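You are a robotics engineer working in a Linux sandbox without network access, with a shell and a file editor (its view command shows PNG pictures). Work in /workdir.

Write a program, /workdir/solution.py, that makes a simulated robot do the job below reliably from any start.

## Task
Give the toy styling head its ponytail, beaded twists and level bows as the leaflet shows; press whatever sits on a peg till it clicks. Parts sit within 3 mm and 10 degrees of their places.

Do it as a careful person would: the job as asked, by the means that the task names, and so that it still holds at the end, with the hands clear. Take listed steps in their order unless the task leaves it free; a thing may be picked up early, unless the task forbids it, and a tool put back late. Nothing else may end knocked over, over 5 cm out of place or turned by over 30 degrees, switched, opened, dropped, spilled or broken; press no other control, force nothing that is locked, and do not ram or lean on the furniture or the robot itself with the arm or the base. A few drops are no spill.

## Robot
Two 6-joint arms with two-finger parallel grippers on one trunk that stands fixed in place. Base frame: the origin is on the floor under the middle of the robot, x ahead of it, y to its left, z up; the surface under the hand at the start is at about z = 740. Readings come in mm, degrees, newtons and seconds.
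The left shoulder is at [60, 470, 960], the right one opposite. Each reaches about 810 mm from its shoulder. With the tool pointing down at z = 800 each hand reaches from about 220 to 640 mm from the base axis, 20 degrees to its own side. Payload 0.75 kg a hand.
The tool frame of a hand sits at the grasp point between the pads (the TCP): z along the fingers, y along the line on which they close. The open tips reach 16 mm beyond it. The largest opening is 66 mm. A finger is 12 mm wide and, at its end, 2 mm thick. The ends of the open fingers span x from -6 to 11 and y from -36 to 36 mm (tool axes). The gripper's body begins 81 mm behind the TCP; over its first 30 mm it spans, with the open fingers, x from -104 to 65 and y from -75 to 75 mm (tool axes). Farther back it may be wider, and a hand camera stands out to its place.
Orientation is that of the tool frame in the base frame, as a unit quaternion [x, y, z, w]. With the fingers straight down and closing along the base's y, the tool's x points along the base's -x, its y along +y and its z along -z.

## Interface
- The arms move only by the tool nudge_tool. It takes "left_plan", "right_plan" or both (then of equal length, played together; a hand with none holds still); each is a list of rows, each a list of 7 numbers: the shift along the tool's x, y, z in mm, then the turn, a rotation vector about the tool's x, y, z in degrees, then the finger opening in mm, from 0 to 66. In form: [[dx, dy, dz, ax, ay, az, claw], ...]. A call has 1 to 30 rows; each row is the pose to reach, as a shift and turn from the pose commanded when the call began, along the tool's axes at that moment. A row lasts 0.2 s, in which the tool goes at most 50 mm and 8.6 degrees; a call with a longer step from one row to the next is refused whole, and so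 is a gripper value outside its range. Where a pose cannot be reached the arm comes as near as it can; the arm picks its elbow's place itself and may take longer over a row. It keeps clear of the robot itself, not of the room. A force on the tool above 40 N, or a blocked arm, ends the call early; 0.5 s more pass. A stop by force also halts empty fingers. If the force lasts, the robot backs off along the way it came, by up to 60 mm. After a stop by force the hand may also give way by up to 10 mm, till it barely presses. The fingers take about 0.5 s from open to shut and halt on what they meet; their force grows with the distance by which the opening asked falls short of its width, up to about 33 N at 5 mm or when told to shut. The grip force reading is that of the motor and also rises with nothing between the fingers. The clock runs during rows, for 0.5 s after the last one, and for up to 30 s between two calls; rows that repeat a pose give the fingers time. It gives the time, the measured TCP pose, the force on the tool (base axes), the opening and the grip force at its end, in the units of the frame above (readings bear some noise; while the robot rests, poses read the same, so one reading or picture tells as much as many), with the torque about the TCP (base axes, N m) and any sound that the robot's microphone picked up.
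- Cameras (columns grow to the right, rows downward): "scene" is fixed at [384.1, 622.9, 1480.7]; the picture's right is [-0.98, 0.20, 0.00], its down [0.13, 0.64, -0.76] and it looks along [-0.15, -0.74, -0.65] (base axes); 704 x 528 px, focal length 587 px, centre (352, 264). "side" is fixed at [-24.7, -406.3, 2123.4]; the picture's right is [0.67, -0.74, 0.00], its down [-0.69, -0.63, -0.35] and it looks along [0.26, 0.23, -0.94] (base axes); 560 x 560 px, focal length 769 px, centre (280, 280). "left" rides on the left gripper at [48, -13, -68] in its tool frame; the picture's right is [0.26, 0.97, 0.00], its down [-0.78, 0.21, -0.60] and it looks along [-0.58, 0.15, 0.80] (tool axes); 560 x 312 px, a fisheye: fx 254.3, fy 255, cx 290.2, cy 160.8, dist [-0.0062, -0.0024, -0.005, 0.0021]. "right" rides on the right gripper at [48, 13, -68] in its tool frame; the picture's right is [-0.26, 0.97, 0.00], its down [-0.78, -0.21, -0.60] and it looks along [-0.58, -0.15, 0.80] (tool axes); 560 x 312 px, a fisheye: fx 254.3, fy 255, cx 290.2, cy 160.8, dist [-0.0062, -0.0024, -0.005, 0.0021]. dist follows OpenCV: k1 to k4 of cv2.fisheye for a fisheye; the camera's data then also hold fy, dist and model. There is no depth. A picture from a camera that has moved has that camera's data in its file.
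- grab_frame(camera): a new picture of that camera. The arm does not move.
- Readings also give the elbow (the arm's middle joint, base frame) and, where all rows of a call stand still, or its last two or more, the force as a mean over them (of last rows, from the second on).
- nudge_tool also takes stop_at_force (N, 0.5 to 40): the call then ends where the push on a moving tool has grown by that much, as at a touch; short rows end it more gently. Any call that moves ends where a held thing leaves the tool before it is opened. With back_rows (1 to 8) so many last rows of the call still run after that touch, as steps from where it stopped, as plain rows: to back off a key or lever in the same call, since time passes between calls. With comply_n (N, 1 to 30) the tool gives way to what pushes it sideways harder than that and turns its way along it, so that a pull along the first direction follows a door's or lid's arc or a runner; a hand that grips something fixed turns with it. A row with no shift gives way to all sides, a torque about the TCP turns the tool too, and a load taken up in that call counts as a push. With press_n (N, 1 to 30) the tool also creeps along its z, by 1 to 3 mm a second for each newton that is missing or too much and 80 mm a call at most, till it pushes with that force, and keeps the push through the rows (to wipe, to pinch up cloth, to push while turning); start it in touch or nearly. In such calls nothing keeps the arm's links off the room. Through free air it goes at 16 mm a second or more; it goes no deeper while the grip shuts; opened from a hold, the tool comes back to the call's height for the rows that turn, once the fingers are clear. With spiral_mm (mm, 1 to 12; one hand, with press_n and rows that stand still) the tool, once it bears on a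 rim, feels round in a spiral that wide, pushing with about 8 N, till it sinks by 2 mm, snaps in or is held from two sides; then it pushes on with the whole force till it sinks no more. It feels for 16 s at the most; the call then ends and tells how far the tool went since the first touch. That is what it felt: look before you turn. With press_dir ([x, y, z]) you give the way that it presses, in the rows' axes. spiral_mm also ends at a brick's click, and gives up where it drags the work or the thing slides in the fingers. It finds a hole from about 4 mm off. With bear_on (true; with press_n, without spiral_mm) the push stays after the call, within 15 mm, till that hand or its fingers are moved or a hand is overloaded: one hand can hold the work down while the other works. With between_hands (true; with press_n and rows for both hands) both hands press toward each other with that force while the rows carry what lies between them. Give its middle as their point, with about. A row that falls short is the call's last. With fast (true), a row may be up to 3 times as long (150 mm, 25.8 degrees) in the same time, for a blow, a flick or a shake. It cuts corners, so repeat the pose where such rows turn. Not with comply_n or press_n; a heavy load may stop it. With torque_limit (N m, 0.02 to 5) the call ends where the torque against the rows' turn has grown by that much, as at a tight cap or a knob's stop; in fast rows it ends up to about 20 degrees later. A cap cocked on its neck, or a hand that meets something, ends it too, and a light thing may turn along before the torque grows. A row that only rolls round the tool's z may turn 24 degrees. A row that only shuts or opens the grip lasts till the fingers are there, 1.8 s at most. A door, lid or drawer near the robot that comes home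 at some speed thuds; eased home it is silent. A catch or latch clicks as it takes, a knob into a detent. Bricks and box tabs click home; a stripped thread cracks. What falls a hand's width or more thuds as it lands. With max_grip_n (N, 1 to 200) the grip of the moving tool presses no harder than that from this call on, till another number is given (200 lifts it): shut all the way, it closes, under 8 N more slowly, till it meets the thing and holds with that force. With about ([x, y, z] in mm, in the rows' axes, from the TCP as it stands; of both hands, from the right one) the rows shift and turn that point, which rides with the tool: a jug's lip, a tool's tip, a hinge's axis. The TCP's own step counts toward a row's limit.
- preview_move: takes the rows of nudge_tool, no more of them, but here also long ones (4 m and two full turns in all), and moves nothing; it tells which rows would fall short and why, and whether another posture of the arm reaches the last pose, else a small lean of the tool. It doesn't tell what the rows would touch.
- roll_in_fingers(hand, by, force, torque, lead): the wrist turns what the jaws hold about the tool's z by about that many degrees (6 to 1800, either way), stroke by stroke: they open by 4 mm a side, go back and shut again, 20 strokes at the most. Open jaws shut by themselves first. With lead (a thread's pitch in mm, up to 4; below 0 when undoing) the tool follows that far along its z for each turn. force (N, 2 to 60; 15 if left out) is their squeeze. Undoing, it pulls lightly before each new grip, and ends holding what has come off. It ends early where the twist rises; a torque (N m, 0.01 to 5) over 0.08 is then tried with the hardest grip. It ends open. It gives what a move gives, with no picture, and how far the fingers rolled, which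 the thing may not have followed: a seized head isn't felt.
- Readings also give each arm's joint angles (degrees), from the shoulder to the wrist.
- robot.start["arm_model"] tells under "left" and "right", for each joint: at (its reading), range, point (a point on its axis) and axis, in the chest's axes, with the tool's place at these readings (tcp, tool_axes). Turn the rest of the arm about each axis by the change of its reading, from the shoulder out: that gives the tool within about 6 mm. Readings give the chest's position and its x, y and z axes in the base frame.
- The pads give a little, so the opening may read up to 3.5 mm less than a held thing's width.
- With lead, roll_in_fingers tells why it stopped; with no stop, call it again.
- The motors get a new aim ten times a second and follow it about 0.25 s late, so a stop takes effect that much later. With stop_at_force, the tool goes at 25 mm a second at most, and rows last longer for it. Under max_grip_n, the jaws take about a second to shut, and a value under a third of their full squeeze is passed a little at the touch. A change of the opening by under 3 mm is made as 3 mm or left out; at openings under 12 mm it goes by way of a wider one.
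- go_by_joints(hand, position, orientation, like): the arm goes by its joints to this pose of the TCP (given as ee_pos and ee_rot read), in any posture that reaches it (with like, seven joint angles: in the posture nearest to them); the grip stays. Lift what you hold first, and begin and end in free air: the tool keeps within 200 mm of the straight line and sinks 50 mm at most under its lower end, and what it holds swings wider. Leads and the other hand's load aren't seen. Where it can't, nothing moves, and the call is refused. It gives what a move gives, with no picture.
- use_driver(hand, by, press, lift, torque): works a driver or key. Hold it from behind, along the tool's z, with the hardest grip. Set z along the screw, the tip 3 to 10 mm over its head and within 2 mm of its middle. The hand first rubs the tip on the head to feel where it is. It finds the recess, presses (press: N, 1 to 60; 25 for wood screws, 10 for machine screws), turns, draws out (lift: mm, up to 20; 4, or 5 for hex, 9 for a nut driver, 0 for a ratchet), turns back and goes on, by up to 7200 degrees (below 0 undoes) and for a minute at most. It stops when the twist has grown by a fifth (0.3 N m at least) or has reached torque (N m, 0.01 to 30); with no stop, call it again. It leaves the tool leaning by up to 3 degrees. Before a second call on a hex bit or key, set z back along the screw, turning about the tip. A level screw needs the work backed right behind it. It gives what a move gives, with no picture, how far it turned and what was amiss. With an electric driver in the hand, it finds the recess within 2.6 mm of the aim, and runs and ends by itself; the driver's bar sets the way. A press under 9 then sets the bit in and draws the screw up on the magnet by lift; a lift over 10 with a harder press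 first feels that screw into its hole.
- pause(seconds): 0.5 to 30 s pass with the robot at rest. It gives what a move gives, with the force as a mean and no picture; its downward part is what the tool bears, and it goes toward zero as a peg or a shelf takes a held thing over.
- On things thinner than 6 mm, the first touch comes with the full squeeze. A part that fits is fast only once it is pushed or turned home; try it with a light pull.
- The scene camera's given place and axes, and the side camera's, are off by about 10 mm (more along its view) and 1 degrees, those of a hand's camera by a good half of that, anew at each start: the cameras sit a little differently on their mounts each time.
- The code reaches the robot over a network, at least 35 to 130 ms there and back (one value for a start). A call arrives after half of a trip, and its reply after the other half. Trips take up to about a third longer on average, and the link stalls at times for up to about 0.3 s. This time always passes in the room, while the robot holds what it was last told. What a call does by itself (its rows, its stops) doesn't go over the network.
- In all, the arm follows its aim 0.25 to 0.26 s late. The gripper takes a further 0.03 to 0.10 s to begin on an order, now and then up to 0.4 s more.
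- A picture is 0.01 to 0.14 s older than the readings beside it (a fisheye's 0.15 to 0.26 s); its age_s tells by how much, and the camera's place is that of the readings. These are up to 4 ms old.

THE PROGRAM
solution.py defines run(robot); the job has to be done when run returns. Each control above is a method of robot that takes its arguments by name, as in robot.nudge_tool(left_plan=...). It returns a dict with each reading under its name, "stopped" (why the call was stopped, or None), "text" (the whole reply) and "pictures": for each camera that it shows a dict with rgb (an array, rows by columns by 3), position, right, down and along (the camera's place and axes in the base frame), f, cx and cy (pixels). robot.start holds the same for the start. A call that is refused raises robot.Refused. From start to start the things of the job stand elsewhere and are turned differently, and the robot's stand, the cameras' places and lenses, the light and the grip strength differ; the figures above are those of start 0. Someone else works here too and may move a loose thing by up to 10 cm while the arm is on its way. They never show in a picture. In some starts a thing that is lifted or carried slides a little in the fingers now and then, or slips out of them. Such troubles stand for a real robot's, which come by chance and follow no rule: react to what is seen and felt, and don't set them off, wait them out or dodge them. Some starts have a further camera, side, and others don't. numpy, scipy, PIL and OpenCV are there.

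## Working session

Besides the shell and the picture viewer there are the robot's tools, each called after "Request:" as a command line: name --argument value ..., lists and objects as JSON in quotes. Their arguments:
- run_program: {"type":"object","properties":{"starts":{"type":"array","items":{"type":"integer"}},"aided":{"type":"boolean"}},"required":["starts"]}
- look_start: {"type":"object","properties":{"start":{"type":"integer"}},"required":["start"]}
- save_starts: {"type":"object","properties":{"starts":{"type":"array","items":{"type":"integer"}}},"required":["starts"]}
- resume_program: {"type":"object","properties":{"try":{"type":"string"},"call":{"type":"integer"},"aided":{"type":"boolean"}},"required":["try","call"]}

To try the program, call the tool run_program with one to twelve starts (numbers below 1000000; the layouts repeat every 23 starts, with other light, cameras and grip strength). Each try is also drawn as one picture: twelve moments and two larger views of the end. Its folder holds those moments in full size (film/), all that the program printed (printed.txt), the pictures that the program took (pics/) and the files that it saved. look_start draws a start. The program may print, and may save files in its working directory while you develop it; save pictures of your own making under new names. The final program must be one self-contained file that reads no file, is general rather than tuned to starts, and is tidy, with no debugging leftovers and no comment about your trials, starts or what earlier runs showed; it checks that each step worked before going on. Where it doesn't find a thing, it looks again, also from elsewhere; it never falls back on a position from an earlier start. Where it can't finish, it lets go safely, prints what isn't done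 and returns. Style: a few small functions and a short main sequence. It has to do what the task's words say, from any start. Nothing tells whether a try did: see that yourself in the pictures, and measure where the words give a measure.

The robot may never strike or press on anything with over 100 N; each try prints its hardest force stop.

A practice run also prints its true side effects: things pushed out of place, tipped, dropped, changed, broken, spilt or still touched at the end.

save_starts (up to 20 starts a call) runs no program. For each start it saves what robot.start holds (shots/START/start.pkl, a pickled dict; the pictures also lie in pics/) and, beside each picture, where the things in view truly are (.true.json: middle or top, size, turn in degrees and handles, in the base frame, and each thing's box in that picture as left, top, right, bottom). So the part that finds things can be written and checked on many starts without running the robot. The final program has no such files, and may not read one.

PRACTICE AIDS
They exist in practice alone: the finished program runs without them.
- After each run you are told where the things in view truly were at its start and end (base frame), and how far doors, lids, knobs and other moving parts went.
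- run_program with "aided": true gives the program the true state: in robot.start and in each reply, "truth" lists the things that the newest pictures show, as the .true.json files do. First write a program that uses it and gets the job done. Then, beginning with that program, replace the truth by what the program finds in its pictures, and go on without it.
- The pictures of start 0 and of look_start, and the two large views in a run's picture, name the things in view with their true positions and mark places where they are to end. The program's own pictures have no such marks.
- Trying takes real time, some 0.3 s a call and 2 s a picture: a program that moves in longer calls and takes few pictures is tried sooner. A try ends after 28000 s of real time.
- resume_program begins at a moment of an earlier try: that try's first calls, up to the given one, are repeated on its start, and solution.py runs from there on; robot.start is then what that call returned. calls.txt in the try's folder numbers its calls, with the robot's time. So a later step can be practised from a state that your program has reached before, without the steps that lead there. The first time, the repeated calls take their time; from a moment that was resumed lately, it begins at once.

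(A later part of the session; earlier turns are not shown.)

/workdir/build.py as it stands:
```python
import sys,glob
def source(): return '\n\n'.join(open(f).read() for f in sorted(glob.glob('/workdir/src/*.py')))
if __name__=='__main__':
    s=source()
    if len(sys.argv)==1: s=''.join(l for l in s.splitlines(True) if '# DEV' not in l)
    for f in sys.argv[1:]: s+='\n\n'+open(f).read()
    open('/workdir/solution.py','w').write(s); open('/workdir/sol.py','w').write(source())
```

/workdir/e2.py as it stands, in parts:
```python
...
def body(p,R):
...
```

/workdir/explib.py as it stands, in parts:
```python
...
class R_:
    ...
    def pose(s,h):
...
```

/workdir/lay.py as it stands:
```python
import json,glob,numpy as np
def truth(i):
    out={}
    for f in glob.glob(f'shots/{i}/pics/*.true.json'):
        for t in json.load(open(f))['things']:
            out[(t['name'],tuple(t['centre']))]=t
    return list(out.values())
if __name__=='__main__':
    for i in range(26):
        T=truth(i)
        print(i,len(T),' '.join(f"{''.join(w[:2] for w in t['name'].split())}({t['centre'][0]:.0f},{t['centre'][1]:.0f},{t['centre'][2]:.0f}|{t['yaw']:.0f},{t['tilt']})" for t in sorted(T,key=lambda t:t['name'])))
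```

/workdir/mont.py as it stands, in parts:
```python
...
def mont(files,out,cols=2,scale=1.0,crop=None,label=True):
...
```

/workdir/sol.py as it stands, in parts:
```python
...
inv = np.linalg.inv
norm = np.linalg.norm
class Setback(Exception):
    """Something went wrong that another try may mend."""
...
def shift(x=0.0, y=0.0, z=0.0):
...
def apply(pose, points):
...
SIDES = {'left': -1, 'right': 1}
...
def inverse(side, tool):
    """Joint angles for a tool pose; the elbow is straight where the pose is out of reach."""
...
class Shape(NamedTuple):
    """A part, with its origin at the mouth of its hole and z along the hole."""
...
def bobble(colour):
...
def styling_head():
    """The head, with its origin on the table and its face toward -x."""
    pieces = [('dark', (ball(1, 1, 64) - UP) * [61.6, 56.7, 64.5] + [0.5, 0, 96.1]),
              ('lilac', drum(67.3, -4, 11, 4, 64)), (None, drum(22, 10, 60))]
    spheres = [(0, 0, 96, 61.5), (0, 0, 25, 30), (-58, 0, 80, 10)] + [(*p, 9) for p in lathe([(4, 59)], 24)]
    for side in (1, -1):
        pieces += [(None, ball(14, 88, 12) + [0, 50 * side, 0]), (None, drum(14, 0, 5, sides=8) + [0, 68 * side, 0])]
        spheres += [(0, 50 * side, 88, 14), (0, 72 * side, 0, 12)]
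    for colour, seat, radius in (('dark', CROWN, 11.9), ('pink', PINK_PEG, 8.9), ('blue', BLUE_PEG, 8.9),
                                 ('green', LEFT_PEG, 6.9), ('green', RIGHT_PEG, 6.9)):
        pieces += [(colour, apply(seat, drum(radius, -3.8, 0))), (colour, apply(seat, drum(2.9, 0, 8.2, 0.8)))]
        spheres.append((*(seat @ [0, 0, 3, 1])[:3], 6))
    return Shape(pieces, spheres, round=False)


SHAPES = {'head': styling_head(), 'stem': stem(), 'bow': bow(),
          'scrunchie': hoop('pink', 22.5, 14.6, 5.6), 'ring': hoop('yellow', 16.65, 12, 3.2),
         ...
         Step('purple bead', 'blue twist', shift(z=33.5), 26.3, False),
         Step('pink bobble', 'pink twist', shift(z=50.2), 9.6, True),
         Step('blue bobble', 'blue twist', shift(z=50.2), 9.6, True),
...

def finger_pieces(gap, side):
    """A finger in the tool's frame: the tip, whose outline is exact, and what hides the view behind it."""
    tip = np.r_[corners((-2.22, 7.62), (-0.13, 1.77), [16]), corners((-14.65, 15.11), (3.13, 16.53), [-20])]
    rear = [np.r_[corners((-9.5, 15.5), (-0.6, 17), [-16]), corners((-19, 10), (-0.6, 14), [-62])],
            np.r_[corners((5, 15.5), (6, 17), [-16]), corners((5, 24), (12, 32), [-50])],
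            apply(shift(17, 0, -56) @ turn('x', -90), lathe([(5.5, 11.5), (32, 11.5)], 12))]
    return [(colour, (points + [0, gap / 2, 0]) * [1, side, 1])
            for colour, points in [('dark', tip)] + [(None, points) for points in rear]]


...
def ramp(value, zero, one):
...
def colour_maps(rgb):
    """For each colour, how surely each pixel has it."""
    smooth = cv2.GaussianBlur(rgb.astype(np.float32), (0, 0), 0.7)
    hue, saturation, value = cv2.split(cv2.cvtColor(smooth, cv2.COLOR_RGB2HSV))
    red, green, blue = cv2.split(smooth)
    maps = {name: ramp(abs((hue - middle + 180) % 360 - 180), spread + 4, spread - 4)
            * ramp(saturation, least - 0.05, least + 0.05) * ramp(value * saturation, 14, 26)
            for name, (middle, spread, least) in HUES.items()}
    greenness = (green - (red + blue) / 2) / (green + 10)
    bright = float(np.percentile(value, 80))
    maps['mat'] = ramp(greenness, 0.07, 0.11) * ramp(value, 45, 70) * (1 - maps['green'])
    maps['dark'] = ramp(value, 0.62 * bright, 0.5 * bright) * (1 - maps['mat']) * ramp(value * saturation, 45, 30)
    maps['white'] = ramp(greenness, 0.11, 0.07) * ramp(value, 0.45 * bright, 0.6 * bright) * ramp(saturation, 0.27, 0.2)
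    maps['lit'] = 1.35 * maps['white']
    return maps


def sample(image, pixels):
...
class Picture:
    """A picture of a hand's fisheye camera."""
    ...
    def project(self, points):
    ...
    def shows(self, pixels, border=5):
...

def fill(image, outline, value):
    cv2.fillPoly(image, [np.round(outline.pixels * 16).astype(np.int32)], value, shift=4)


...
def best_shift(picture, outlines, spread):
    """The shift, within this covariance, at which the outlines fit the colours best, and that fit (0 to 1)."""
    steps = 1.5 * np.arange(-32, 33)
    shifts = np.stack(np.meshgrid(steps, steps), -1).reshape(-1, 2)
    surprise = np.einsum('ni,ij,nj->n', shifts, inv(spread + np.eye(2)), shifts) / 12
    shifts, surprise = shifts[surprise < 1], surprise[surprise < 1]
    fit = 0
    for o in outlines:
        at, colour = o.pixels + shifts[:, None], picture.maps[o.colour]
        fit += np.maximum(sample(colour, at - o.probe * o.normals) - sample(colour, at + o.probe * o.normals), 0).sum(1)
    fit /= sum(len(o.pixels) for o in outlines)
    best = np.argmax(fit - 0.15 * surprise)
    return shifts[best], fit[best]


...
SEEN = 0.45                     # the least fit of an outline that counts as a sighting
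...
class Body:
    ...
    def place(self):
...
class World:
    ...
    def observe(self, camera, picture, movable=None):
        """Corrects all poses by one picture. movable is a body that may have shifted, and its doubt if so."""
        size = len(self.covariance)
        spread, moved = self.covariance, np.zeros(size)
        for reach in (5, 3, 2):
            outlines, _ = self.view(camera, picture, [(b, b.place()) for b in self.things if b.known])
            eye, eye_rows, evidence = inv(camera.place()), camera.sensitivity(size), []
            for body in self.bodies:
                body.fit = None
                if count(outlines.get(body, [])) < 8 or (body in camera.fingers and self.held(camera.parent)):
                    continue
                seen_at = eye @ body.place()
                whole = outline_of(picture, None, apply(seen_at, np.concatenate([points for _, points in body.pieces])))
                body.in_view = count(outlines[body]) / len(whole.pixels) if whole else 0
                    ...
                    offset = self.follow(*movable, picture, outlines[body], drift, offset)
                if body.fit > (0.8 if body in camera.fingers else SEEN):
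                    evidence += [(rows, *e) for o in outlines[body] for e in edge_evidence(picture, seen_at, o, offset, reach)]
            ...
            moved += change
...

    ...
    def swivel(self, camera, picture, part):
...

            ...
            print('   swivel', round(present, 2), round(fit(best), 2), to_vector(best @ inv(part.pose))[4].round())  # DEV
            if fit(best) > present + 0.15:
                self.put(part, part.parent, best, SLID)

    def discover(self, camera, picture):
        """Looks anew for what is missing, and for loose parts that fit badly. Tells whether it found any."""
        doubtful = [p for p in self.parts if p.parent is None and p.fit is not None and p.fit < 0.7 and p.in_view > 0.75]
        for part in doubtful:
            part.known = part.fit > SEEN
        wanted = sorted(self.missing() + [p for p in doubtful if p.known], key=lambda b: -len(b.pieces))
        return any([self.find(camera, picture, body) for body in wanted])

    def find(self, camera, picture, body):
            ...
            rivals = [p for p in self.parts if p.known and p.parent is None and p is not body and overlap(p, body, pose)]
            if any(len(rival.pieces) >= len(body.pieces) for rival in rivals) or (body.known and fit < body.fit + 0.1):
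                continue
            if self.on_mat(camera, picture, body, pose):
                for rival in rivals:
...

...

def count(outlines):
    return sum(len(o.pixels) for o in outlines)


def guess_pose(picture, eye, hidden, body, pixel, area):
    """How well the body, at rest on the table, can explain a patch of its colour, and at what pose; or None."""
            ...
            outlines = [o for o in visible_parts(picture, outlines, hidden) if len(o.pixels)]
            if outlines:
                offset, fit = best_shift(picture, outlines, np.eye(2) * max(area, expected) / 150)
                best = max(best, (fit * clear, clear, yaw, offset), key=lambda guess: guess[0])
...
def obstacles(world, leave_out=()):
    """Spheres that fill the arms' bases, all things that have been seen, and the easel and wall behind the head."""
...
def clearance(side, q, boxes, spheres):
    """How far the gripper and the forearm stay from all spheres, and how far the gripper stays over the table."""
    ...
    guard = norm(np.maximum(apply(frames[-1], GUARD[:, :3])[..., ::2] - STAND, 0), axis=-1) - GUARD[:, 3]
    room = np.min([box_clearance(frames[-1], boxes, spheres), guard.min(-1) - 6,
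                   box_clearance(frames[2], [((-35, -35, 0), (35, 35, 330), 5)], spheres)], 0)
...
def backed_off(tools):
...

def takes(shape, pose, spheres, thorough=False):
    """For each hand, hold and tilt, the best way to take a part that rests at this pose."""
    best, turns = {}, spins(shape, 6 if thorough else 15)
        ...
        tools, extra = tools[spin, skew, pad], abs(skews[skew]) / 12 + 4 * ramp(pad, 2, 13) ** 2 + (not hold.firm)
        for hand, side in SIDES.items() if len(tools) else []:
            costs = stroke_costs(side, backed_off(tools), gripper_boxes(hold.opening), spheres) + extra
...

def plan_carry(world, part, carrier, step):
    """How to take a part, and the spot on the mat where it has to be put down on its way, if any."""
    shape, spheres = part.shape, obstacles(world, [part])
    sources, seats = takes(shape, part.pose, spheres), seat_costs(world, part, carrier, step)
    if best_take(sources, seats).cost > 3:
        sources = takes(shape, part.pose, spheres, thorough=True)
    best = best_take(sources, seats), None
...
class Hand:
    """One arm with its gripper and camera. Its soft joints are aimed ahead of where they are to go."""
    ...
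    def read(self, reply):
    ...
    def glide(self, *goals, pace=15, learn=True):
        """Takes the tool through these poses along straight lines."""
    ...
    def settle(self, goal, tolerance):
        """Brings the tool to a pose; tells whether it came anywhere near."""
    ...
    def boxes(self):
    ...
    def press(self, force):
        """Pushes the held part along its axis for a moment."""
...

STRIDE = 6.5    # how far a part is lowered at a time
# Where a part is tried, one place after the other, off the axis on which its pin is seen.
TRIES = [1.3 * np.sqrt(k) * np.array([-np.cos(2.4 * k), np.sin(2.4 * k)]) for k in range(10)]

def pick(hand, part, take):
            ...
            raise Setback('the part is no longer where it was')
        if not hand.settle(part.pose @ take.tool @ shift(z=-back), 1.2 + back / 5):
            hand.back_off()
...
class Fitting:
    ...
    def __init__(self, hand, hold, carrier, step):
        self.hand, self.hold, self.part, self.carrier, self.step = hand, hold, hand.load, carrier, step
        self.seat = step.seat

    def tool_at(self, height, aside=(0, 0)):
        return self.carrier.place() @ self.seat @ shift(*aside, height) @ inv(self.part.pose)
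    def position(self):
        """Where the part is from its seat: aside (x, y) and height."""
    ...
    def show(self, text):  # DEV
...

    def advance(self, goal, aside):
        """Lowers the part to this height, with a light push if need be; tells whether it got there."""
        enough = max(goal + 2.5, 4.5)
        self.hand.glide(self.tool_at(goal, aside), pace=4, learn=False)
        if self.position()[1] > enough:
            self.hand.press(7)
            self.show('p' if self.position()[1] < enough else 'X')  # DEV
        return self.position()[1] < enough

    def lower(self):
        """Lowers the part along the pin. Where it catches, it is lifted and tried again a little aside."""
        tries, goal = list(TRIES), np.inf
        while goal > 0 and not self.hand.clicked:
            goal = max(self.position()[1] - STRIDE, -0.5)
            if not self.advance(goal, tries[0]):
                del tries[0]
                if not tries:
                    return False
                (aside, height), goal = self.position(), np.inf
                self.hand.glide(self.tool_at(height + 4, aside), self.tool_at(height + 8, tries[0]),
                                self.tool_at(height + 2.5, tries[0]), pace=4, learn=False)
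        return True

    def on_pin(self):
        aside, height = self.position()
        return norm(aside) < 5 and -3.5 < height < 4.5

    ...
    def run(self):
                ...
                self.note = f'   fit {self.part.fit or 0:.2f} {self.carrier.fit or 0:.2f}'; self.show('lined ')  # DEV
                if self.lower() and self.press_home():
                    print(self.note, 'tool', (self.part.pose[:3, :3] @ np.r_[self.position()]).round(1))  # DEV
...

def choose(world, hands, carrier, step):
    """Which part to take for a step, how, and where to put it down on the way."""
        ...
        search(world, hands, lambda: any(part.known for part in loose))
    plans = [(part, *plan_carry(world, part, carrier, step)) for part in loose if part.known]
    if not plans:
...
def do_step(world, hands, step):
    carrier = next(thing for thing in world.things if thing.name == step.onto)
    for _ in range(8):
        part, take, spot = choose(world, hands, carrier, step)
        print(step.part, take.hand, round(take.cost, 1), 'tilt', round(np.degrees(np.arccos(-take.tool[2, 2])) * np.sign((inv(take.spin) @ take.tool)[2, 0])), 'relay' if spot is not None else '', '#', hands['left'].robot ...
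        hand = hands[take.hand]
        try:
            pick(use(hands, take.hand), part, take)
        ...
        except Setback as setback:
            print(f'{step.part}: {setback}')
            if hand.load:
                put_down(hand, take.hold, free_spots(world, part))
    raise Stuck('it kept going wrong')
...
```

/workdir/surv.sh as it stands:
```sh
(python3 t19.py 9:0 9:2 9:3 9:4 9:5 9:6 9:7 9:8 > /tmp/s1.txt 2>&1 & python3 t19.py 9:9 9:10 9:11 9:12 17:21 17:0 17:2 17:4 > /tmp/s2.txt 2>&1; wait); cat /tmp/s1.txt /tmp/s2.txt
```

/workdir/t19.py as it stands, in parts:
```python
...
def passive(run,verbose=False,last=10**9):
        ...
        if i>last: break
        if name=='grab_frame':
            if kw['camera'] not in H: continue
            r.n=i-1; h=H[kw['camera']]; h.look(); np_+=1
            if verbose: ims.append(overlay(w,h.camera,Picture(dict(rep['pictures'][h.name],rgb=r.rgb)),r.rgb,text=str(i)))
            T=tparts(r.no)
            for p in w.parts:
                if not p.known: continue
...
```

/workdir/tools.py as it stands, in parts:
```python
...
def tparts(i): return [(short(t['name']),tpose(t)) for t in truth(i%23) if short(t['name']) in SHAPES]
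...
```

```bash
cd /workdir && cat > ed.py <<'E'
def sub(f,a,b,n=1):
    s=open(f).read(); assert s.count(a)>=1,(f,a); open(f,'w').write(s.replace(a,b) if n==0 else s.replace(a,b,n))
GEO,B,C,D,P,A,G=[f'src/{n}.py' for n in 'a_geom b_shapes c_vision d_world e_plan f_arm g_task'.split()]
E
python3 - <<'E'
from ed import *
s=open(B).read(); i=s.index('def finger_pieces'); open(B,'w').write(s[:i].replace("'dark'","'hair'")+s[i:])
sub(B,"    return Shape(pieces, spheres, round=False)\n\n\nSHAPES","    return Shape(pieces, spheres, rest=shift(z=0.8), round=False)\n\n\nSHAPES")
sub(B,"shift(z=50.2), 9.6, True","shift(z=52), 8.2, True",0)
sub(C,"    maps['lit'] = 1.35 * maps['white']\n","""    maps['lit'] = 1.35 * maps['white']
    coolness, mat = (green - red) / (green + 10), maps['mat'] > 0.9     # sets shadows on the mat apart from hair
    maps['hair'] = maps['dark'] * ramp(coolness / max(float(np.median(coolness[mat])) if mat.sum() > 2000 else 0.2, 0.1), 0.85, 0.55)
""")
sub(C,'''    """The shift, within this covariance, at which the outlines fit the colours best, and that fit (0 to 1)."""''',
'''    """The shift, within this covariance, at which the outlines fit the colours best, and that fit (0 to 1).

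    A fit stays low where hair is lacking, for only its hair tells a twist from a bobble.
    """''')
sub(C,'''    fit = 0
    for o in outlines:
        at, colour = o.pixels + shifts[:, None], picture.maps[o.colour]
        fit += np.maximum(sample(colour, at - o.probe * o.normals) - sample(colour, at + o.probe * o.normals), 0).sum(1)
    fit /= sum(len(o.pixels) for o in outlines)
''','''    fit, limit = 0, 1
    for o in outlines:
        inside, outside = (sample(picture.maps[o.colour], o.pixels + shifts[:, None] + k * o.probe * o.normals) for k in (-1, 1))
        fit += np.maximum(inside - outside, 0).sum(1)
        if o.colour == 'hair' and len(o.pixels) >= 8:
            limit = np.minimum(limit, inside.mean(1) + 0.25)
    fit = np.minimum(fit / count(outlines), limit)
''')
sub(D,'''def count(outlines):
    return sum(len(o.pixels) for o in outlines)


''','')
sub(C,'''def fill(image''','''def count(outlines):
    return sum(len(o.pixels) for o in outlines)


def fill(image''')
sub(D,"if body.fit > (0.8 if body in camera.fingers else SEEN):","if body.fit > (0.8 if body in camera.fingers else 0.3 if body.parent else SEEN):")
sub(D,"if fit(best) > present + 0.15:","if fit(best) > max(present + 0.15, 0.6):")
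sub(D,'''        doubtful = [p for p in self.parts if p.parent is None and p.fit is not None and p.fit < 0.7 and p.in_view > 0.75]
''','''        doubtful = [p for p in self.parts if p.parent is None and p.fit is not None and p.fit < 0.85 and p.in_view > 0.75]
''')
sub(D,"key=lambda b: -len(b.pieces))","key=lambda b: (b is not self.head, not b.shape.lies))")
sub(D,'''            if any(len(rival.pieces) >= len(body.pieces) for rival in rivals) or (body.known and fit < body.fit + 0.1):
                continue
''','''            if body.known and (fit < body.fit + 0.1 or norm((pose - body.pose)[:3, 3]) > 60):
                continue
            if not all((body.shape.lies and not rival.shape.lies) or (rival.shape.lies == body.shape.lies and fit > (rival.fit or 1) + 0.1)
                       for rival in rivals):
                continue
''')
sub(D,'''            if outlines:
                offset, fit''','''            if count([o for o in outlines if o.colour == 'hair' or not body.shape.lies]) >= 8:
                offset, fit''')
sub(P,"guard.min(-1) - 6","guard.min(-1) - 9")
E
bash surv.sh
```

```text
9:0 10 pics; missing [] bad 7:white bead(183,135) 9:white bead(181,135) 11:white bead(181,135)
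9:2 10 pics; missing [] bad 9:stem(22,169) 11:stem(22,169) 13:stem(22,169) 17:stem(33,177) 20:stem(32,178)
9:3 10 pics; missing [] bad 9:white bead(129,96)
9:4 10 pics; missing [] bad 4:stem(41,180) 7:stem(39,178) 9:stem(33,179) 11:stem(32,179) 13:stem(32,179)
9:5 10 pics; missing [] bad
9:6 10 pics; missing [] bad 4:blue bobble(97,22) 7:blue bobble(94,22) 9:blue bobble(95,22) 11:blue bobble(95,22) 13:blue bobble(95,22) 16:blue bobble(92,22) 19:blue bobble(91,22)
9:7 10 pics; missing [] bad 13:stem(42,180)
9:8 10 pics; missing [] bad
9:9 10 pics; missing [] bad 4:stem(409,142) 4:blue bobble(276,79) 7:stem(408,142) 7:blue bobble(274,79) 9:stem(408,142) 9:blue bobble(274,79) 11:stem(408,142) 11:blue bobble(274,79)
9:10 10 pics; missing ['blue twist'] bad
9:11 10 pics; missing [] bad 4:bow(30,94) 7:bow(27,94) 9:bow(22,93) 11:bow(17,93) 13:bow(17,93) 16:bow(11,94)
9:12 10 pics; missing [] bad 4:scrunchie(66,120) 4:white bead(61,149) 4:purple bead(46,74) 4:purple bead(54,178) 4:bow(57,8) 4:bow(80,8) 7:scrunchie(41,120) 7:white bead(41,149)
17:21 7 pics; missing [] bad 4:blue twist(49,89) 7:blue twist(47,91) 9:blue twist(48,91) 11:blue twist(48,91) 14:blue twist(47,91) 16:blue twist(46,91) 18:blue twist(45,91)
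17:0 11 pics; missing [] bad
17:2 12 pics; missing [] bad 9:stem(13,179) 11:stem(15,179) 13:stem(17,179)
17:4 11 pics; missing [] bad 4:stem(41,180)
```

```bash
cd /workdir && python3 - <<'E'
s=open('t19.py').read()
s=s.replace("            T=tparts(r.no)\n","            T=tparts(r.no); bad=[]\n"); open('t19.py','w').write(s)
E
bash surv.sh | grep -v "missing \[\] bad$"; python3 -c "
from lay import truth
print([ (t['name'],t['centre'],t['yaw']) for t in truth(21) if 'twist' in t['name']])"
cat > t22.py <<'E'
from t19 import *
# crops round a named true part in all survey pictures
out=[]
for a in sys.argv[1:]:
    run,nm=a.split('/'); _l=Hand.look; cams=[]
    def look(s,*k): _l(s,*k); cams.append((s.camera.place(),s.name))
    Hand.look=look; r,w,bad,ims,n=passive(run,True); Hand.look=_l; C=[]
    shots={n:next(rep['pictures'][n] for k,kw,rep in r.log[1:] if k=='grab_frame' and n in rep['pictures']) for n in {c[1] for c in cams}}
    for name,T in tparts(r.no):
        if name!=nm.replace('_',' '): continue
        for im,(cam,h) in zip(ims,cams):
            P=Picture(dict(shots[h],rgb=r.rgb)); p=apply(inv(cam)@T,np.array([[0,0,15.]])); u=P.project(p)[0]
            if p[0,2]>0 and P.shows(u,3): C.append(cv2.resize(cv2.getRectSubPix(im,(130,130),tuple(map(float,u*2))),(170,170)))
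    out+=(C+[np.zeros((170,170,3),np.uint8)]*8)[:8]
mont(out,'v/a.png',8,1)
E
python3 t22.py 9:6/blue_twist 9:9/blue_twist 9:10/blue_twist 9:11/bow 9:2/stem
```

```text
9:10 10 pics; missing ['blue twist'] bad
17:21 7 pics; missing [] bad 18:blue twist(45,91)
[('pink banded hair twist', [438.0, 340.0, 750.0], 85.0), ('blue banded hair twist', [461.0, -61.0, 750.0], -101.0)]
```

View /workdir/v/a.png

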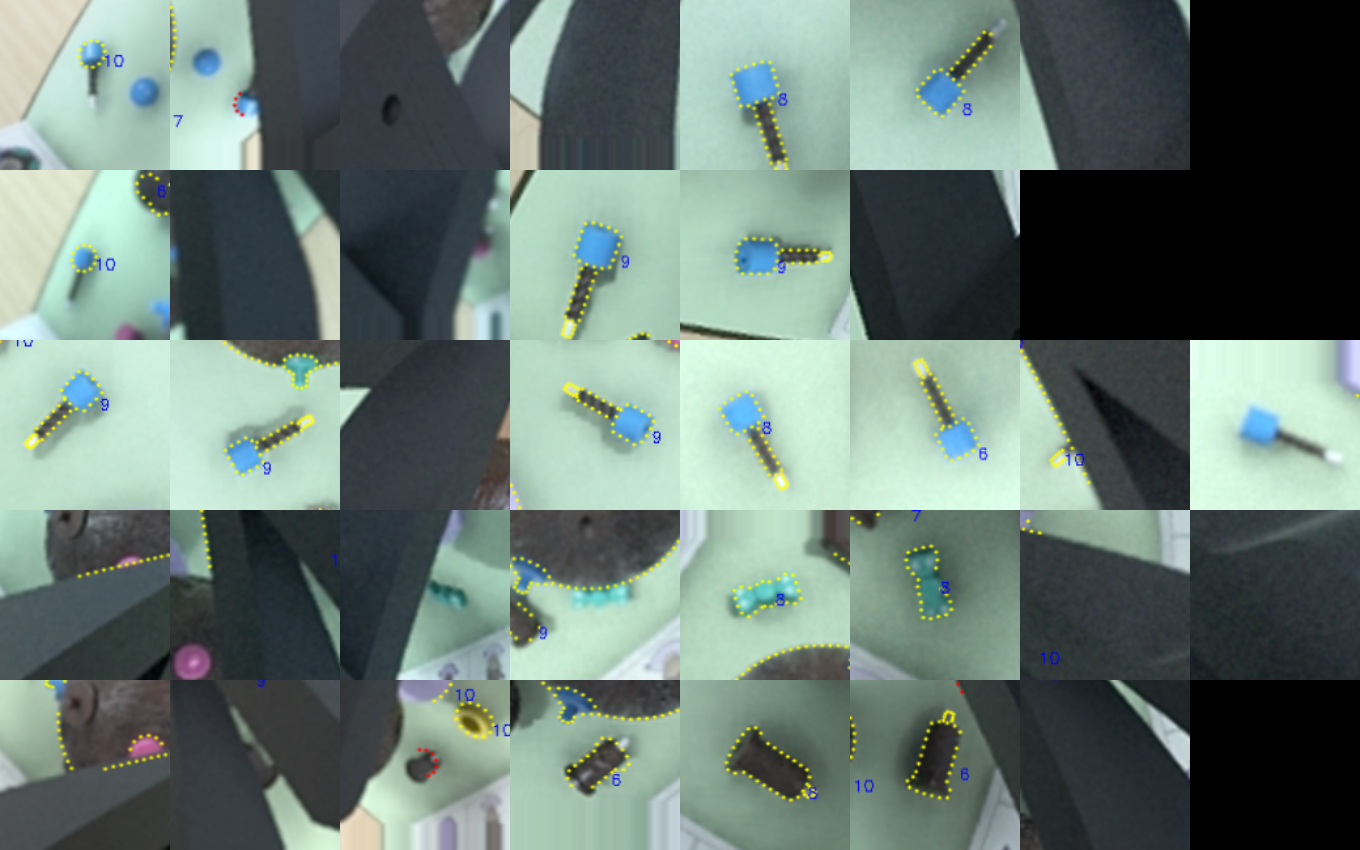

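```bash
cd /workdir && python3 - <<'E'
from ed import *
sub(D,'''        for part in doubtful:
            part.known = part.fit > SEEN
''','''        for part in doubtful:
            part.known = part.fit > SEEN or norm((part.pose - camera.place())[:3, 3]) > 330
''')
# shun takes that failed
sub(P,'''def takes(shape, pose, spheres, thorough=False):
    """For each hand, hold and tilt, the best way to take a part that rests at this pose."""''','''def takes(shape, pose, spheres, thorough=False, failed=()):
    """For each hand, hold and tilt, the best way to take a part that rests at this pose, shunning failed tool poses."""''')
sub(P,'''        for hand, side in SIDES.items() if len(tools) else []:''','''        extra += sum(3 * (norm((tools - tool)[:, :3] * [1, 1, 1, 0.015], axis=(1, 2)) < 0.5) for tool in failed)
        for hand, side in SIDES.items() if len(tools) else []:''')
sub(P,"def plan_carry(world, part, carrier, step):","def plan_carry(world, part, carrier, step, failed=()):")
sub(P,"takes(shape, part.pose, spheres), seat_costs","takes(shape, part.pose, spheres, False, failed), seat_costs")
sub(P,"takes(shape, part.pose, spheres, thorough=True)","takes(shape, part.pose, spheres, True, failed)")
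sub(G,"def choose(world, hands, carrier, step):","def choose(world, hands, carrier, step, failed):")
sub(G,"plan_carry(world, part, carrier, step))","plan_carry(world, part, carrier, step, failed))")
sub(G,'''    for _ in range(8):
        part, take, spot = choose(world, hands, carrier, step)
''','''    failed = []
    for _ in range(8):
        part, take, spot = choose(world, hands, carrier, step, failed)
''')
sub(G,'''        hand = hands[take.hand]
''','''        hand, tool = hands[take.hand], part.pose @ take.tool
''')
sub(G,'''            print(f'{step.part}: {setback}')
''','''            print(f'{step.part}: {setback}')
            failed.append(tool)
''')
# tries
sub(G,"TRIES = [1.3 * np.sqrt(k) * np.array([-np.cos(2.4 * k), np.sin(2.4 * k)]) for k in range(10)]",
 "TRIES = np.array([np.sqrt(k) * np.array([np.cos(2.4 * k), np.sin(2.4 * k)]) for k in range(10)])")
sub(G,"STRIDE = 6.5    # how far a part is lowered at a time\n","STRIDE = 6.5    # how far a part is lowered at a time\nNEARLY = 5.5    # a part this near to its seat is on its pin\n")
s=open(G).read(); a=s.index("    def advance(self"); b=s.index("    def on_pin(self")
s=s[:a]+'''    def advance(self, goal, aside):
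        """Lowers the part to this height, with a light push if need be; tells whether it got there."""
        enough = max(goal + 2.5, NEARLY)
        self.hand.glide(self.tool_at(goal, aside - self.drift), pace=4, learn=False)
        if self.position()[1] > enough:
            self.drift += np.clip(0.4 * (self.position()[0] - aside), -0.6, 0.6)
            self.show('(')  # DEV
            self.hand.press(7)
            self.show('p' if self.position()[1] < enough else 'X')  # DEV
        return self.position()[1] < enough

    def lower(self, spread):
        """Lowers the part along the pin. Where it catches, it is lifted and tried again a little aside."""
        tries, goal, self.drift = list(spread * TRIES), np.inf, np.zeros(2)
        while goal > 0 and not self.hand.clicked:
            goal = max(self.position()[1] - STRIDE, -0.5)
            if not self.advance(goal, tries[0]):
                del tries[0]
                if not tries:
                    return False
                (aside, height), goal, anew = self.position(), np.inf, tries[0] - self.drift
                self.hand.glide(self.tool_at(height + 4, aside), self.tool_at(height + 8, anew),
                                self.tool_at(height + 2.5, anew), pace=4, learn=False)
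        return True

'''+s[b:]
open(G,'w').write(s)
sub(G,"-3.5 < height < 4.5","-3.5 < height < NEARLY")
sub(G,"if self.lower() and","if self.lower(0.7 + 0.3 * attempt) and")
sub(G,"        self.seat = step.seat\n","        self.seat = step.seat\n        self.drift = np.zeros(2)    # how far aside of its aim the part tends to land\n")
E
bash surv.sh | grep -v "missing \[\] bad$"; python3 - <<'E'
from t19 import *
r,w,bad,ims,n=passive('17:21'); p=[p for p in w.parts if p.name=='blue twist'][0]; print(apply(p.pose,np.array([[0,0,30.]])),p.pose[:3,2])
E
```

```text
9:3 10 pics; missing [] bad 25:white bead(127,96)
9:9 10 pics; missing ['stem'] bad
17:21 7 pics; missing [] bad 18:blue twist(45,91)
17:2 12 pics; missing ['blue twist', 'white bead'] bad
[[460.06 -63.72 750.21]] [ 0.98 -0.18  0.  ]
```

```bash
cd /workdir && python3 - <<'E'
from ed import *
sub(D,"(fit < body.fit + 0.1 or norm((pose - body.pose)[:3, 3]) > 60)","(fit < body.fit + 0.1 or (body.fit > SEEN and norm((pose - body.pose)[:3, 3]) > 60))")
sub(G,'''        if not hand.settle(part.pose''','''        stroke = backed_off(part.pose @ take.tool)
        if clearance(hand.side, inverse(hand.side, stroke), hand.boxes(), obstacles(hand.world, [part]))[0].min() < -5:
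            raise Setback('something is in the way')
        if not hand.settle(part.pose''')
E
bash surv.sh | grep -v "missing \[\] bad$"; python3 build.py dev.py
```

```text
9:3 10 pics; missing [] bad 25:white bead(127,96)
9:9 10 pics; missing ['stem'] bad
17:21 7 pics; missing [] bad 18:blue twist(45,91)
17:2 12 pics; missing ['blue twist', 'white bead'] bad
```

Request:
run_program --starts '[4,1,5,6,7,8]'

```text
start 4: the program ran to its end; ended at 734 s after 461 calls; force stops 0; side effects: none; picture: runs/018_start4/film.png
truly, at the start (base frame, mm): pink toy scrunchie middle [265.0, -75.0, 747.0], turned 134.0 degrees; yellow ponytail ring middle [309.0, 221.0, 746.0], turned -120.0 degrees; white hair bead middle [505.0, -223.0, 748.0], turned -169.0 degrees; purple hair bead middle [308.0, 109.0, 748.0], turned -87.0 degrees; white hair bead middle [488.0, 135.0, 748.0], turned 52.0 degrees; purple hair bead middle [307.0, -272.0, 748.0], turned 114.0 degrees; ponytail stem middle [431.0, 189.0, 751.0], turned -155.0 degrees; curly hair puff middle [408.0, -154.0, 763.0], turned -121.0 degrees; pink banded hair twist middle [578.0, 273.0, 750.0], turned 33.0 degrees; pink ball bobble middle [279.0, 156.0, 751.0], turned 15.0 degrees; blue banded hair twist middle [337.0, 81.0, 750.0], turned 144.0 degrees; blue ball bobble middle [557.0, -88.0, 751.0], turned -94.0 degrees; green toy bow middle [365.0, 200.0, 748.0], turned -104.0 degrees; green toy bow middle [438.0, -243.0, 748.0], turned -25.0 degrees
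truly, at the end (base frame, mm): pink toy scrunchie middle [428.0, 0.0, 916.0], turned 70.0 degrees; yellow ponytail ring middle [428.0, -2.0, 930.0], turned 14.0 degrees; white hair bead middle [439.0, -64.0, 899.0], turned -16.0 degrees; purple hair bead middle [441.0, 73.0, 909.0], turned -50.0 degrees; white hair bead middle [440.0, 62.0, 899.0], turned -134.0 degrees; purple hair bead middle [441.0, -75.0, 909.0], turned 173.0 degrees; ponytail stem middle [428.0, -1.0, 928.0], turned -15.0 degrees; curly hair puff middle [428.0, -1.0, 968.0], turned 103.0 degrees; pink banded hair twist middle [440.0, 65.0, 903.0], turned 171.0 degrees; pink ball bobble middle [444.0, 89.0, 924.0], turned -19.0 degrees; blue banded hair twist middle [440.0, -67.0, 903.0], turned -135.0 degrees; blue ball bobble middle [444.0, -91.0, 924.0], turned 136.0 degrees; green toy bow middle [380.0, 32.0, 879.0], turned -128.0 degrees; green toy bow middle [380.0, -34.0, 879.0], turned -52.0 degrees; white round brick middle [288.0, -561.0, 752.0], turned 84.0 degrees; white two-by-two brick middle [357.0, -564.0, 752.0], turned 86.0 degrees
calls 461 real 786 cpu 31

start 1: the program ran to its end; ended at 695 s after 450 calls; force stops 0; side effects: none; picture: runs/018_start1/film.png
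truly, at the start (base frame, mm): pink toy scrunchie middle [327.0, -355.0, 747.0], turned 97.0 degrees; yellow ponytail ring middle [316.0, -191.0, 746.0], turned -83.0 degrees; white hair bead middle [462.0, -364.0, 748.0], turned -8.0 degrees; purple hair bead middle [299.0, 107.0, 748.0], turned -12.0 degrees; white hair bead middle [255.0, -59.0, 748.0], turned -142.0 degrees; purple hair bead middle [350.0, -245.0, 748.0], turned -167.0 degrees; ponytail stem middle [381.0, 28.0, 751.0], turned -150.0 degrees; curly hair puff middle [479.0, -291.0, 763.0], turned -54.0 degrees; pink banded hair twist middle [601.0, 115.0, 750.0], turned -148.0 degrees; pink ball bobble middle [511.0, -50.0, 751.0], turned -136.0 degrees; blue banded hair twist middle [521.0, -451.0, 750.0], turned 12.0 degrees; blue ball bobble middle [256.0, -383.0, 751.0], turned -114.0 degrees; green toy bow middle [440.0, 45.0, 748.0], turned -95.0 degrees; green toy bow middle [505.0, -204.0, 748.0], turned -14.0 degrees
truly, at the end (base frame, mm): pink toy scrunchie middle [428.0, -151.0, 916.0], turned 38.0 degrees; yellow ponytail ring middle [428.0, -150.0, 930.0], turned -52.0 degrees; white hair bead middle [439.0, -214.0, 899.0], turned 12.0 degrees; purple hair bead middle [442.0, -77.0, 909.0], turned -114.0 degrees; white hair bead middle [439.0, -88.0, 899.0], turned 13.0 degrees; purple hair bead middle [441.0, -225.0, 909.0], turned -13.0 degrees; ponytail stem middle [428.0, -151.0, 928.0], turned 60.0 degrees; curly hair puff middle [428.0, -151.0, 968.0], turned -69.0 degrees; pink banded hair twist middle [440.0, -85.0, 903.0], turned -179.0 degrees; pink ball bobble middle [444.0, -61.0, 924.0], turned -42.0 degrees; blue banded hair twist middle [440.0, -217.0, 903.0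], turned -139.0 degrees; blue ball bobble middle [444.0, -241.0, 924.0], turned -71.0 degrees; green toy bow middle [380.0, -118.0, 879.0], turned 51.0 degrees; green toy bow middle [380.0, -184.0, 879.0], turned -51.0 degrees; floral chest drawer middle [398.0, 447.0, 780.0], turned -87.0 degrees; gold drawer knob middle [303.0, 467.0, 749.0], turned -90.0 degrees
calls 450 real 733 cpu 38

start 5: the program ran to its end; ended at 768 s after 479 calls; force stops 0; side effects: none; picture: runs/018_start5/film.png
truly, at the start (base frame, mm): pink toy scrunchie middle [406.0, -210.0, 747.0], turned -171.0 degrees; yellow ponytail ring middle [440.0, 64.0, 746.0], turned 93.0 degrees; white hair bead middle [403.0, -297.0, 748.0], turned 143.0 degrees; purple hair bead middle [614.0, 134.0, 748.0], turned 92.0 degrees; white hair bead middle [351.0, 125.0, 748.0], turned -2.0 degrees; purple hair bead middle [463.0, -319.0, 748.0], turned 33.0 degrees; ponytail stem middle [588.0, 46.0, 751.0], turned -34.0 degrees; curly hair puff middle [573.0, -226.0, 763.0], turned 136.0 degrees; pink banded hair twist middle [583.0, -23.0, 750.0], turned -15.0 degrees; pink ball bobble middle [476.0, 14.0, 751.0], turned -168.0 degrees; blue banded hair twist middle [453.0, -399.0, 750.0], turned 173.0 degrees; blue ball bobble middle [370.0, 6.0, 751.0], turned -129.0 degrees; green toy bow middle [350.0, -102.0, 748.0], turned 28.0 degrees; green toy bow middle [289.0, -53.0, 748.0], turned 113.0 degrees
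truly, at the end (base frame, mm): pink toy scrunchie middle [478.0, -100.0, 916.0], turned 70.0 degrees; yellow ponytail ring middle [478.0, -100.0, 930.0], turned 153.0 degrees; white hair bead middle [489.0, -164.0, 899.0], turned -147.0 degrees; purple hair bead middle [491.0, -27.0, 909.0], turned 168.0 degrees; white hair bead middle [490.0, -38.0, 899.0], turned -62.0 degrees; purple hair bead middle [491.0, -175.0, 909.0], turned 102.0 degrees; ponytail stem middle [478.0, -101.0, 928.0], turned 20.0 degrees; curly hair puff middle [478.0, -101.0, 968.0], turned 45.0 degrees; pink banded hair twist middle [490.0, -35.0, 903.0], turned -161.0 degrees; pink ball bobble middle [494.0, -11.0, 924.0], turned -61.0 degrees; blue banded hair twist middle [490.0, -167.0, 903.0], turned -137.0 degrees; blue ball bobble middle [494.0, -191.0, 924.0], turned 150.0 degrees; green toy bow middle [430.0, -134.0, 879.0], turned -52.0 degrees; green toy bow middle [430.0, -68.0, 879.0], turned 52.0 degrees; floral chest drawer middle [448.0, 497.0, 780.0], turned -87.0 degrees; gold drawer knob middle [353.0, 517.0, 749.0], turned -90.0 degrees
calls 479 real 839 cpu 41

start 6: the program ran to its end; ended at 685 s after 452 calls; force stops 0; side effects: none; picture: runs/018_start6/film.png
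truly, at the start (base frame, mm): pink toy scrunchie middle [282.0, 19.0, 747.0], turned -44.0 degrees; yellow ponytail ring middle [524.0, 52.0, 746.0], turned -1.0 degrees; white hair bead middle [276.0, -353.0, 748.0], turned -135.0 degrees; purple hair bead middle [283.0, 131.0, 748.0], turned 40.0 degrees; white hair bead middle [472.0, -187.0, 748.0], turned -46.0 degrees; purple hair bead middle [263.0, -169.0, 748.0], turned 16.0 degrees; ponytail stem middle [361.0, 161.0, 751.0], turned -56.0 degrees; curly hair puff middle [480.0, -25.0, 763.0], turned 56.0 degrees; pink banded hair twist middle [369.0, 82.0, 750.0], turned 164.0 degrees; pink ball bobble middle [556.0, 122.0, 751.0], turned -5.0 degrees; blue banded hair twist middle [462.0, -368.0, 750.0], turned 50.0 degrees; blue ball bobble middle [442.0, -299.0, 751.0], turned -112.0 degrees; green toy bow middle [365.0, 33.0, 748.0], turned -167.0 degrees; green toy bow middle [200.0, -220.0, 748.0], turned -155.0 degrees
truly, at the end (base frame, mm): pink toy scrunchie middle [378.0, -101.0, 916.0], turned -74.0 degrees; yellow ponytail ring middle [378.0, -102.0, 930.0], turned -1.0 degrees; white hair bead middle [390.0, -38.0, 899.0], turned 61.0 degrees; purple hair bead middle [391.0, -26.0, 909.0], turned -2.0 degrees; white hair bead middle [389.0, -164.0, 899.0], turned 74.0 degrees; purple hair bead middle [392.0, -175.0, 909.0], turned 170.0 degrees; ponytail stem middle [378.0, -101.0, 928.0], turned 60.0 degrees; curly hair puff middle [378.0, -101.0, 968.0], turned 71.0 degrees; pink banded hair twist middle [390.0, -35.0, 903.0], turned 58.0 degrees; pink ball bobble middle [394.0, -11.0, 924.0], turned 134.0 degrees; blue banded hair twist middle [390.0, -166.0, 903.0], turned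 -39.0 degrees; blue ball bobble middle [394.0, -191.0, 924.0], turned -113.0 degrees; green toy bow middle [330.0, -68.0, 879.0], turned 52.0 degrees; green toy bow middle [330.0, -134.0, 879.0], turned 129.0 degrees; floral chest drawer middle [348.0, 497.0, 780.0], turned -87.0 degrees; grooved mirror post middle [453.0, 472.0, 790.0], turned 90.0 degrees
calls 452 real 721 cpu 43

start 7: the program ran to its end; ended at 683 s after 443 calls; force stops 0; side effects: none; picture: runs/018_start7/film.png
truly, at the start (base frame, mm): pink toy scrunchie middle [399.0, -298.0, 747.0], turned -86.0 degrees; yellow ponytail ring middle [300.0, 198.0, 746.0], turned -158.0 degrees; white hair bead middle [501.0, -284.0, 748.0], turned 78.0 degrees; purple hair bead middle [337.0, -271.0, 748.0], turned 108.0 degrees; white hair bead middle [363.0, 62.0, 748.0], turned 128.0 degrees; purple hair bead middle [491.0, 144.0, 748.0], turned 127.0 degrees; ponytail stem middle [379.0, 135.0, 751.0], turned 134.0 degrees; curly hair puff middle [305.0, -115.0, 763.0], turned -17.0 degrees; pink banded hair twist middle [491.0, -213.0, 750.0], turned 108.0 degrees; pink ball bobble middle [451.0, 212.0, 751.0], turned 134.0 degrees; blue banded hair twist middle [537.0, -132.0, 750.0], turned 118.0 degrees; blue ball bobble middle [389.0, -223.0, 751.0], turned -125.0 degrees; green toy bow middle [514.0, 60.0, 748.0], turned 27.0 degrees; green toy bow middle [468.0, -361.0, 748.0], turned 52.0 degrees
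truly, at the end (base frame, mm): pink toy scrunchie middle [428.0, -50.0, 916.0], turned 80.0 degrees; yellow ponytail ring middle [428.0, -52.0, 930.0], turned 22.0 degrees; white hair bead middle [440.0, -114.0, 899.0], turned 67.0 degrees; purple hair bead middle [441.0, -125.0, 909.0], turned 169.0 degrees; white hair bead middle [439.0, 12.0, 899.0], turned -44.0 degrees; purple hair bead middle [441.0, 23.0, 909.0], turned -62.0 degrees; ponytail stem middle [428.0, -51.0, 928.0], turned 76.0 degrees; curly hair puff middle [428.0, -51.0, 968.0], turned -33.0 degrees; pink banded hair twist middle [440.0, 15.0, 903.0], turned 177.0 degrees; pink ball bobble middle [444.0, 39.0, 924.0], turned 122.0 degrees; blue banded hair twist middle [440.0, -117.0, 903.0], turned -23.0 degrees; blue ball bobble middle [444.0, -141.0, 924.0], turned -16.0 degrees; green toy bow middle [380.0, -18.0, 879.0], turned -128.0 degrees; green toy bow middle [380.0, -84.0, 879.0], turned 128.0 degrees; white round brick middle [288.0, -611.0, 752.0], turned 84.0 degrees; white two-by-two brick middle [357.0, -614.0, 752.0], turned 86.0 degrees
calls 443 real 726 cpu 36

start 8: the program ran to its end; ended at 1044 s after 631 calls; force stops 0; side effects: none; picture: runs/018_start8/film.png
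truly, at the start (base frame, mm): pink toy scrunchie middle [315.0, -325.0, 747.0], turned -86.0 degrees; yellow ponytail ring middle [361.0, -155.0, 746.0], turned 100.0 degrees; white hair bead middle [541.0, 28.0, 748.0], turned 120.0 degrees; purple hair bead middle [479.0, 253.0, 748.0], turned 85.0 degrees; white hair bead middle [388.0, 131.0, 748.0], turned -54.0 degrees; purple hair bead middle [300.0, -239.0, 748.0], turned 152.0 degrees; ponytail stem middle [362.0, 243.0, 751.0], turned 148.0 degrees; curly hair puff middle [322.0, -23.0, 763.0], turned -102.0 degrees; pink banded hair twist middle [557.0, 184.0, 750.0], turned 94.0 degrees; pink ball bobble middle [410.0, 70.0, 751.0], turned -102.0 degrees; blue banded hair twist middle [498.0, -163.0, 750.0], turned -9.0 degrees; blue ball bobble middle [338.0, -101.0, 751.0], turned 151.0 degrees; green toy bow middle [498.0, 89.0, 748.0], turned -101.0 degrees; green toy bow middle [511.0, -228.0, 748.0], turned 114.0 degrees
truly, at the end (base frame, mm): pink toy scrunchie middle [428.0, -51.0, 916.0], turned 86.0 degrees; yellow ponytail ring middle [429.0, -51.0, 930.0], turned -4.0 degrees; white hair bead middle [439.0, -114.0, 899.0], turned 18.0 degrees; purple hair bead middle [441.0, 23.0, 909.0], turned -83.0 degrees; white hair bead middle [439.0, 12.0, 899.0], turned 175.0 degrees; purple hair bead middle [441.0, -125.0, 909.0], turned -149.0 degrees; ponytail stem middle [428.0, -51.0, 928.0], turned 0.0 degrees; curly hair puff middle [428.0, -51.0, 968.0], turned -41.0 degrees; pink banded hair twist middle [440.0, 15.0, 903.0], turned 171.0 degrees; pink ball bobble middle [444.0, 39.0, 924.0], turned 84.0 degrees; blue banded hair twist middle [440.0, -117.0, 903.0], turned -170.0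 degrees; blue ball bobble middle [444.0, -141.0, 924.0], turned -10.0 degrees; green toy bow middle [380.0, -18.0, 879.0], turned 52.0 degrees; green toy bow middle [380.0, -84.0, 879.0], turned -52.0 degrees; floral chest drawer middle [398.0, 547.0, 780.0], turned -87.0 degrees; gold drawer knob middle [303.0, 567.0, 749.0], turned -90.0 degrees
calls 631 real 1143 cpu 33
```

```bash
cd /workdir && rm -rf src_018 && cp -r src src_018; ls runs/018_start8 runs/018_start8/film | head -40; tail -n 5 runs/018_start8/printed.txt | cut -c1-300; for s in 4 1 5 6 7 8; do echo "== $s"; grep -v -E "^   (left|at|fit)" runs/018_start$s/notes.txt | grep -E "^#|: |swivel|route|stroke" | cut -c1-150 | head -14; done
```

```text
runs/018_start8:
calls.txt
film
film.png
log.pkl
notes.txt
pics
printed.txt
solution.py

runs/018_start8/film:
00_0s.png
01_38s.png
02_74s.png
03_115s.png
04_168s.png
05_237s.png
06_371s.png
07_521s.png
08_679s.png
09_794s.png
10_929s.png
11_1044s.png
calls 631 real 1143 cpu 33
== 4
   swivel 0.59 0.61 12.0
   swivel 0.25 0.39 -54.0
   swivel 0.51 0.56 12.0
   swivel 0.55 0.55 0.0
   swivel 0.55 0.55 -12.0
   swivel 0.53 0.54 -12.0
white bead: the part is no longer where it was
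white bead: the part is no longer where it was
== 1
   swivel 0.58 0.63 6.0
   swivel 0.26 0.48 6.0
   swivel 0.41 0.47 6.0
   swivel 0.55 0.55 0.0
   swivel 0.45 0.45 -0.0
   swivel 0.46 0.46 0.0
   swivel 0.53 0.56 6.0
   swivel 0.53 0.53 6.0
   swivel 0.3 0.55 -18.0
   swivel 0.3 0.54 -18.0
== 5
   swivel 0.49 0.54 6.0
   swivel 0.58 0.61 6.0
   swivel 0.56 0.58 6.0
   swivel 0.33 0.88 18.0
   swivel 0.58 0.58 0.0
== 6
   swivel 0.56 0.56 0.0
   swivel 0.4 0.49 -60.0
   swivel 0.45 0.46 -18.0
   swivel 0.43 0.43 0.0
   swivel 0.53 0.53 0.0
   swivel 0.43 0.43 0.0
   swivel 0.45 0.45 0.0
purple bead: the hand does not get to the part
   route -6.7
== 7
   swivel 0.55 0.55 0.0
   swivel 0.52 0.52 -0.0
   swivel 0.52 0.52 -0.0
   swivel 0.52 0.52 0.0
   swivel 0.41 0.41 -0.0
   swivel 0.47 0.47 0.0
== 8
   swivel 0.53 0.53 0.0
   swivel 0.34 0.59 12.0
   swivel 0.42 0.49 -6.0
   swivel 0.44 0.49 -6.0
   swivel 0.56 0.56 -0.0
   swivel 0.44 0.69 -30.0
white bead: the part does not go onto its pin
white bead: the hand does not get to the part
```

```bash
cd /workdir && cat > stat.py <<'E'
import sys,re,glob,collections
R=collections.defaultdict(list)
for pat in sys.argv[1:]:
  for f in sorted(glob.glob(f'runs/{int(pat):03d}_start*/notes.txt')):
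    part=None; n=0
    for l in open(f):
        m=re.match(r'([a-z ]+) (left|right) [\d.]+ tilt',l)
        if m: part=m[1]
        if l.startswith('   fit') and 'lined' in l:
            n+=l.count('X')
            if ' tool ' in l: R[part].append(n); n=0
            else: n+=100
for k,v in R.items(): print(k,v)
E
mv stat.py taps.py; python3 taps.py 18; grep -E "^   fit|^[a-z]" runs/018_start8/notes.txt | cut -c1-330 | awk 'length>200 || /^[a-z]/' | tail -n 22
```

```text
stem [0, 2, 0, 0, 1, 0]
scrunchie [0, 0, 0, 0, 0, 0]
ring [0, 0, 0, 0, 0, 0]
puff [0, 0, 0, 0, 0, 0]
pink twist [1, 1, 0, 0, 1, 1]
blue twist [0, 5, 0, 0, 0, 2]
white bead [1, 0, 0, 0, 1, 2, 0, 0, 0, 0, 0, 332]
purple bead [0, 1, 0, 0, 3, 0, 0, 0, 0, 1, 0, 1]
pink bobble [0, 2, 1, 0, 0, 3]
blue bobble [0, 4, 2, 1, 1, 1]
bow [0, 0, 0, 0, 0, 0, 1, 0, 0, 0, 0, 0]
scrunchie right 0.4 tilt 28  # 48
ring right 1.2 tilt 28  # 76
puff right 0.9 tilt 28  # 103
pink twist left 2.0 tilt 60  # 127
blue twist right 3.1 tilt 75  # 160
white bead left 0.3 tilt 20  # 201
white bead left 5.1 tilt 36 relay # 230
white bead right 0.8 tilt 10  # 247
   fit 1.00 0.00 lined 4.9,5.4,49.6 (7.1,3.3,48.4 X8.9,3.1,46.5 (-1.8,2.6,53.3 X-1.5,2.7,53.3 (-2.7,-2.9,52.1 X-2.8,-3.0,52.1 (2.3,3.5,52.6 X2.5,4.0,52.4 (-5.1,-0.4,51.0 X-5.0,-0.7,50.8 (0.1,-2.2,53.6 X2.1,-0.4,53.9 (-2.9,2.4,52.9 X-3.2,2.3,53.0 (-2.3,-3.7,52.5 X-2.5,-4.0,52.5 (8.3,4.0,46.1 p9.4,4.1,44.5 (11.3,2.8,41.6 p12.2,0.9
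   fit 0.88 0.00 lined 5.0,3.9,49.4 (5.9,4.1,48.3 X8.1,3.8,46.1 (0.3,3.4,53.2 X0.4,3.3,53.2 (-4.8,-4.5,51.0 p-4.9,-5.4,44.0 (-5.6,-3.4,43.0 X-5.6,-3.6,43.0 (-5.8,-0.8,43.4 X-5.8,-1.6,43.7 (-6.0,-1.7,43.1 X-5.7,-2.2,43.2 (-4.7,-1.7,43.7 X-5.0,-2.3,43.5 (-5.4,-0.2,43.2 X-5.6,-1.0,43.5 (-5.3,-1.7,43.0 X-5.6,-2.1,42.9 (-4.8,-1.3,43.
   fit 0.95 0.00 lined -2.2,0.5,52.5 (-2.9,1.3,52.4 X-3.1,1.0,52.5 (-4.7,0.5,50.7 X-4.7,0.0,50.5 (-3.4,-1.5,51.0 p-3.7,-4.5,42.8 (-4.3,-3.2,42.4 X-4.6,-3.0,42.2 (-4.0,-0.4,43.1 X-4.5,-1.0,43.0 (-4.8,-0.5,42.5 X-4.9,-1.2,42.5 (-4.0,-0.9,42.8 X-4.4,-1.1,42.6 (-4.5,0.2,42.2 X-4.2,-0.9,42.4 (-4.0,-1.9,41.9 X-4.3,-2.2,41.7 (1.6,0.1,3
white bead: the part does not go onto its pin
white bead right 0.2 tilt 20  # 412
white bead: the hand does not get to the part
white bead right 0.3 tilt 20  # 421
purple bead left 0.3 tilt 28  # 456
purple bead right 0.2 tilt 28  # 484
pink bobble left 0.3 tilt 28  # 517
   fit 1.00 0.00 lined -0.4,-0.6,10.8 (-1.8,-0.3,9.6 X-1.8,-0.5,9.5 (-1.0,-0.3,9.0 X-1.3,-0.2,8.7 (-1.7,-0.5,9.5 X-1.6,-0.6,9.4 (-0.0,-0.5,8.9 p0.4,-0.1,5.4 down 0.2,-0.0,2.9 20N(21) -0.9,-0.1,1.3 tool [ 1.2  0.3 -1.3]
blue bobble right 1.3 tilt 36  # 554
bow left 2.1 tilt 36  # 584
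bow right 3.0 tilt 0  # 607
```

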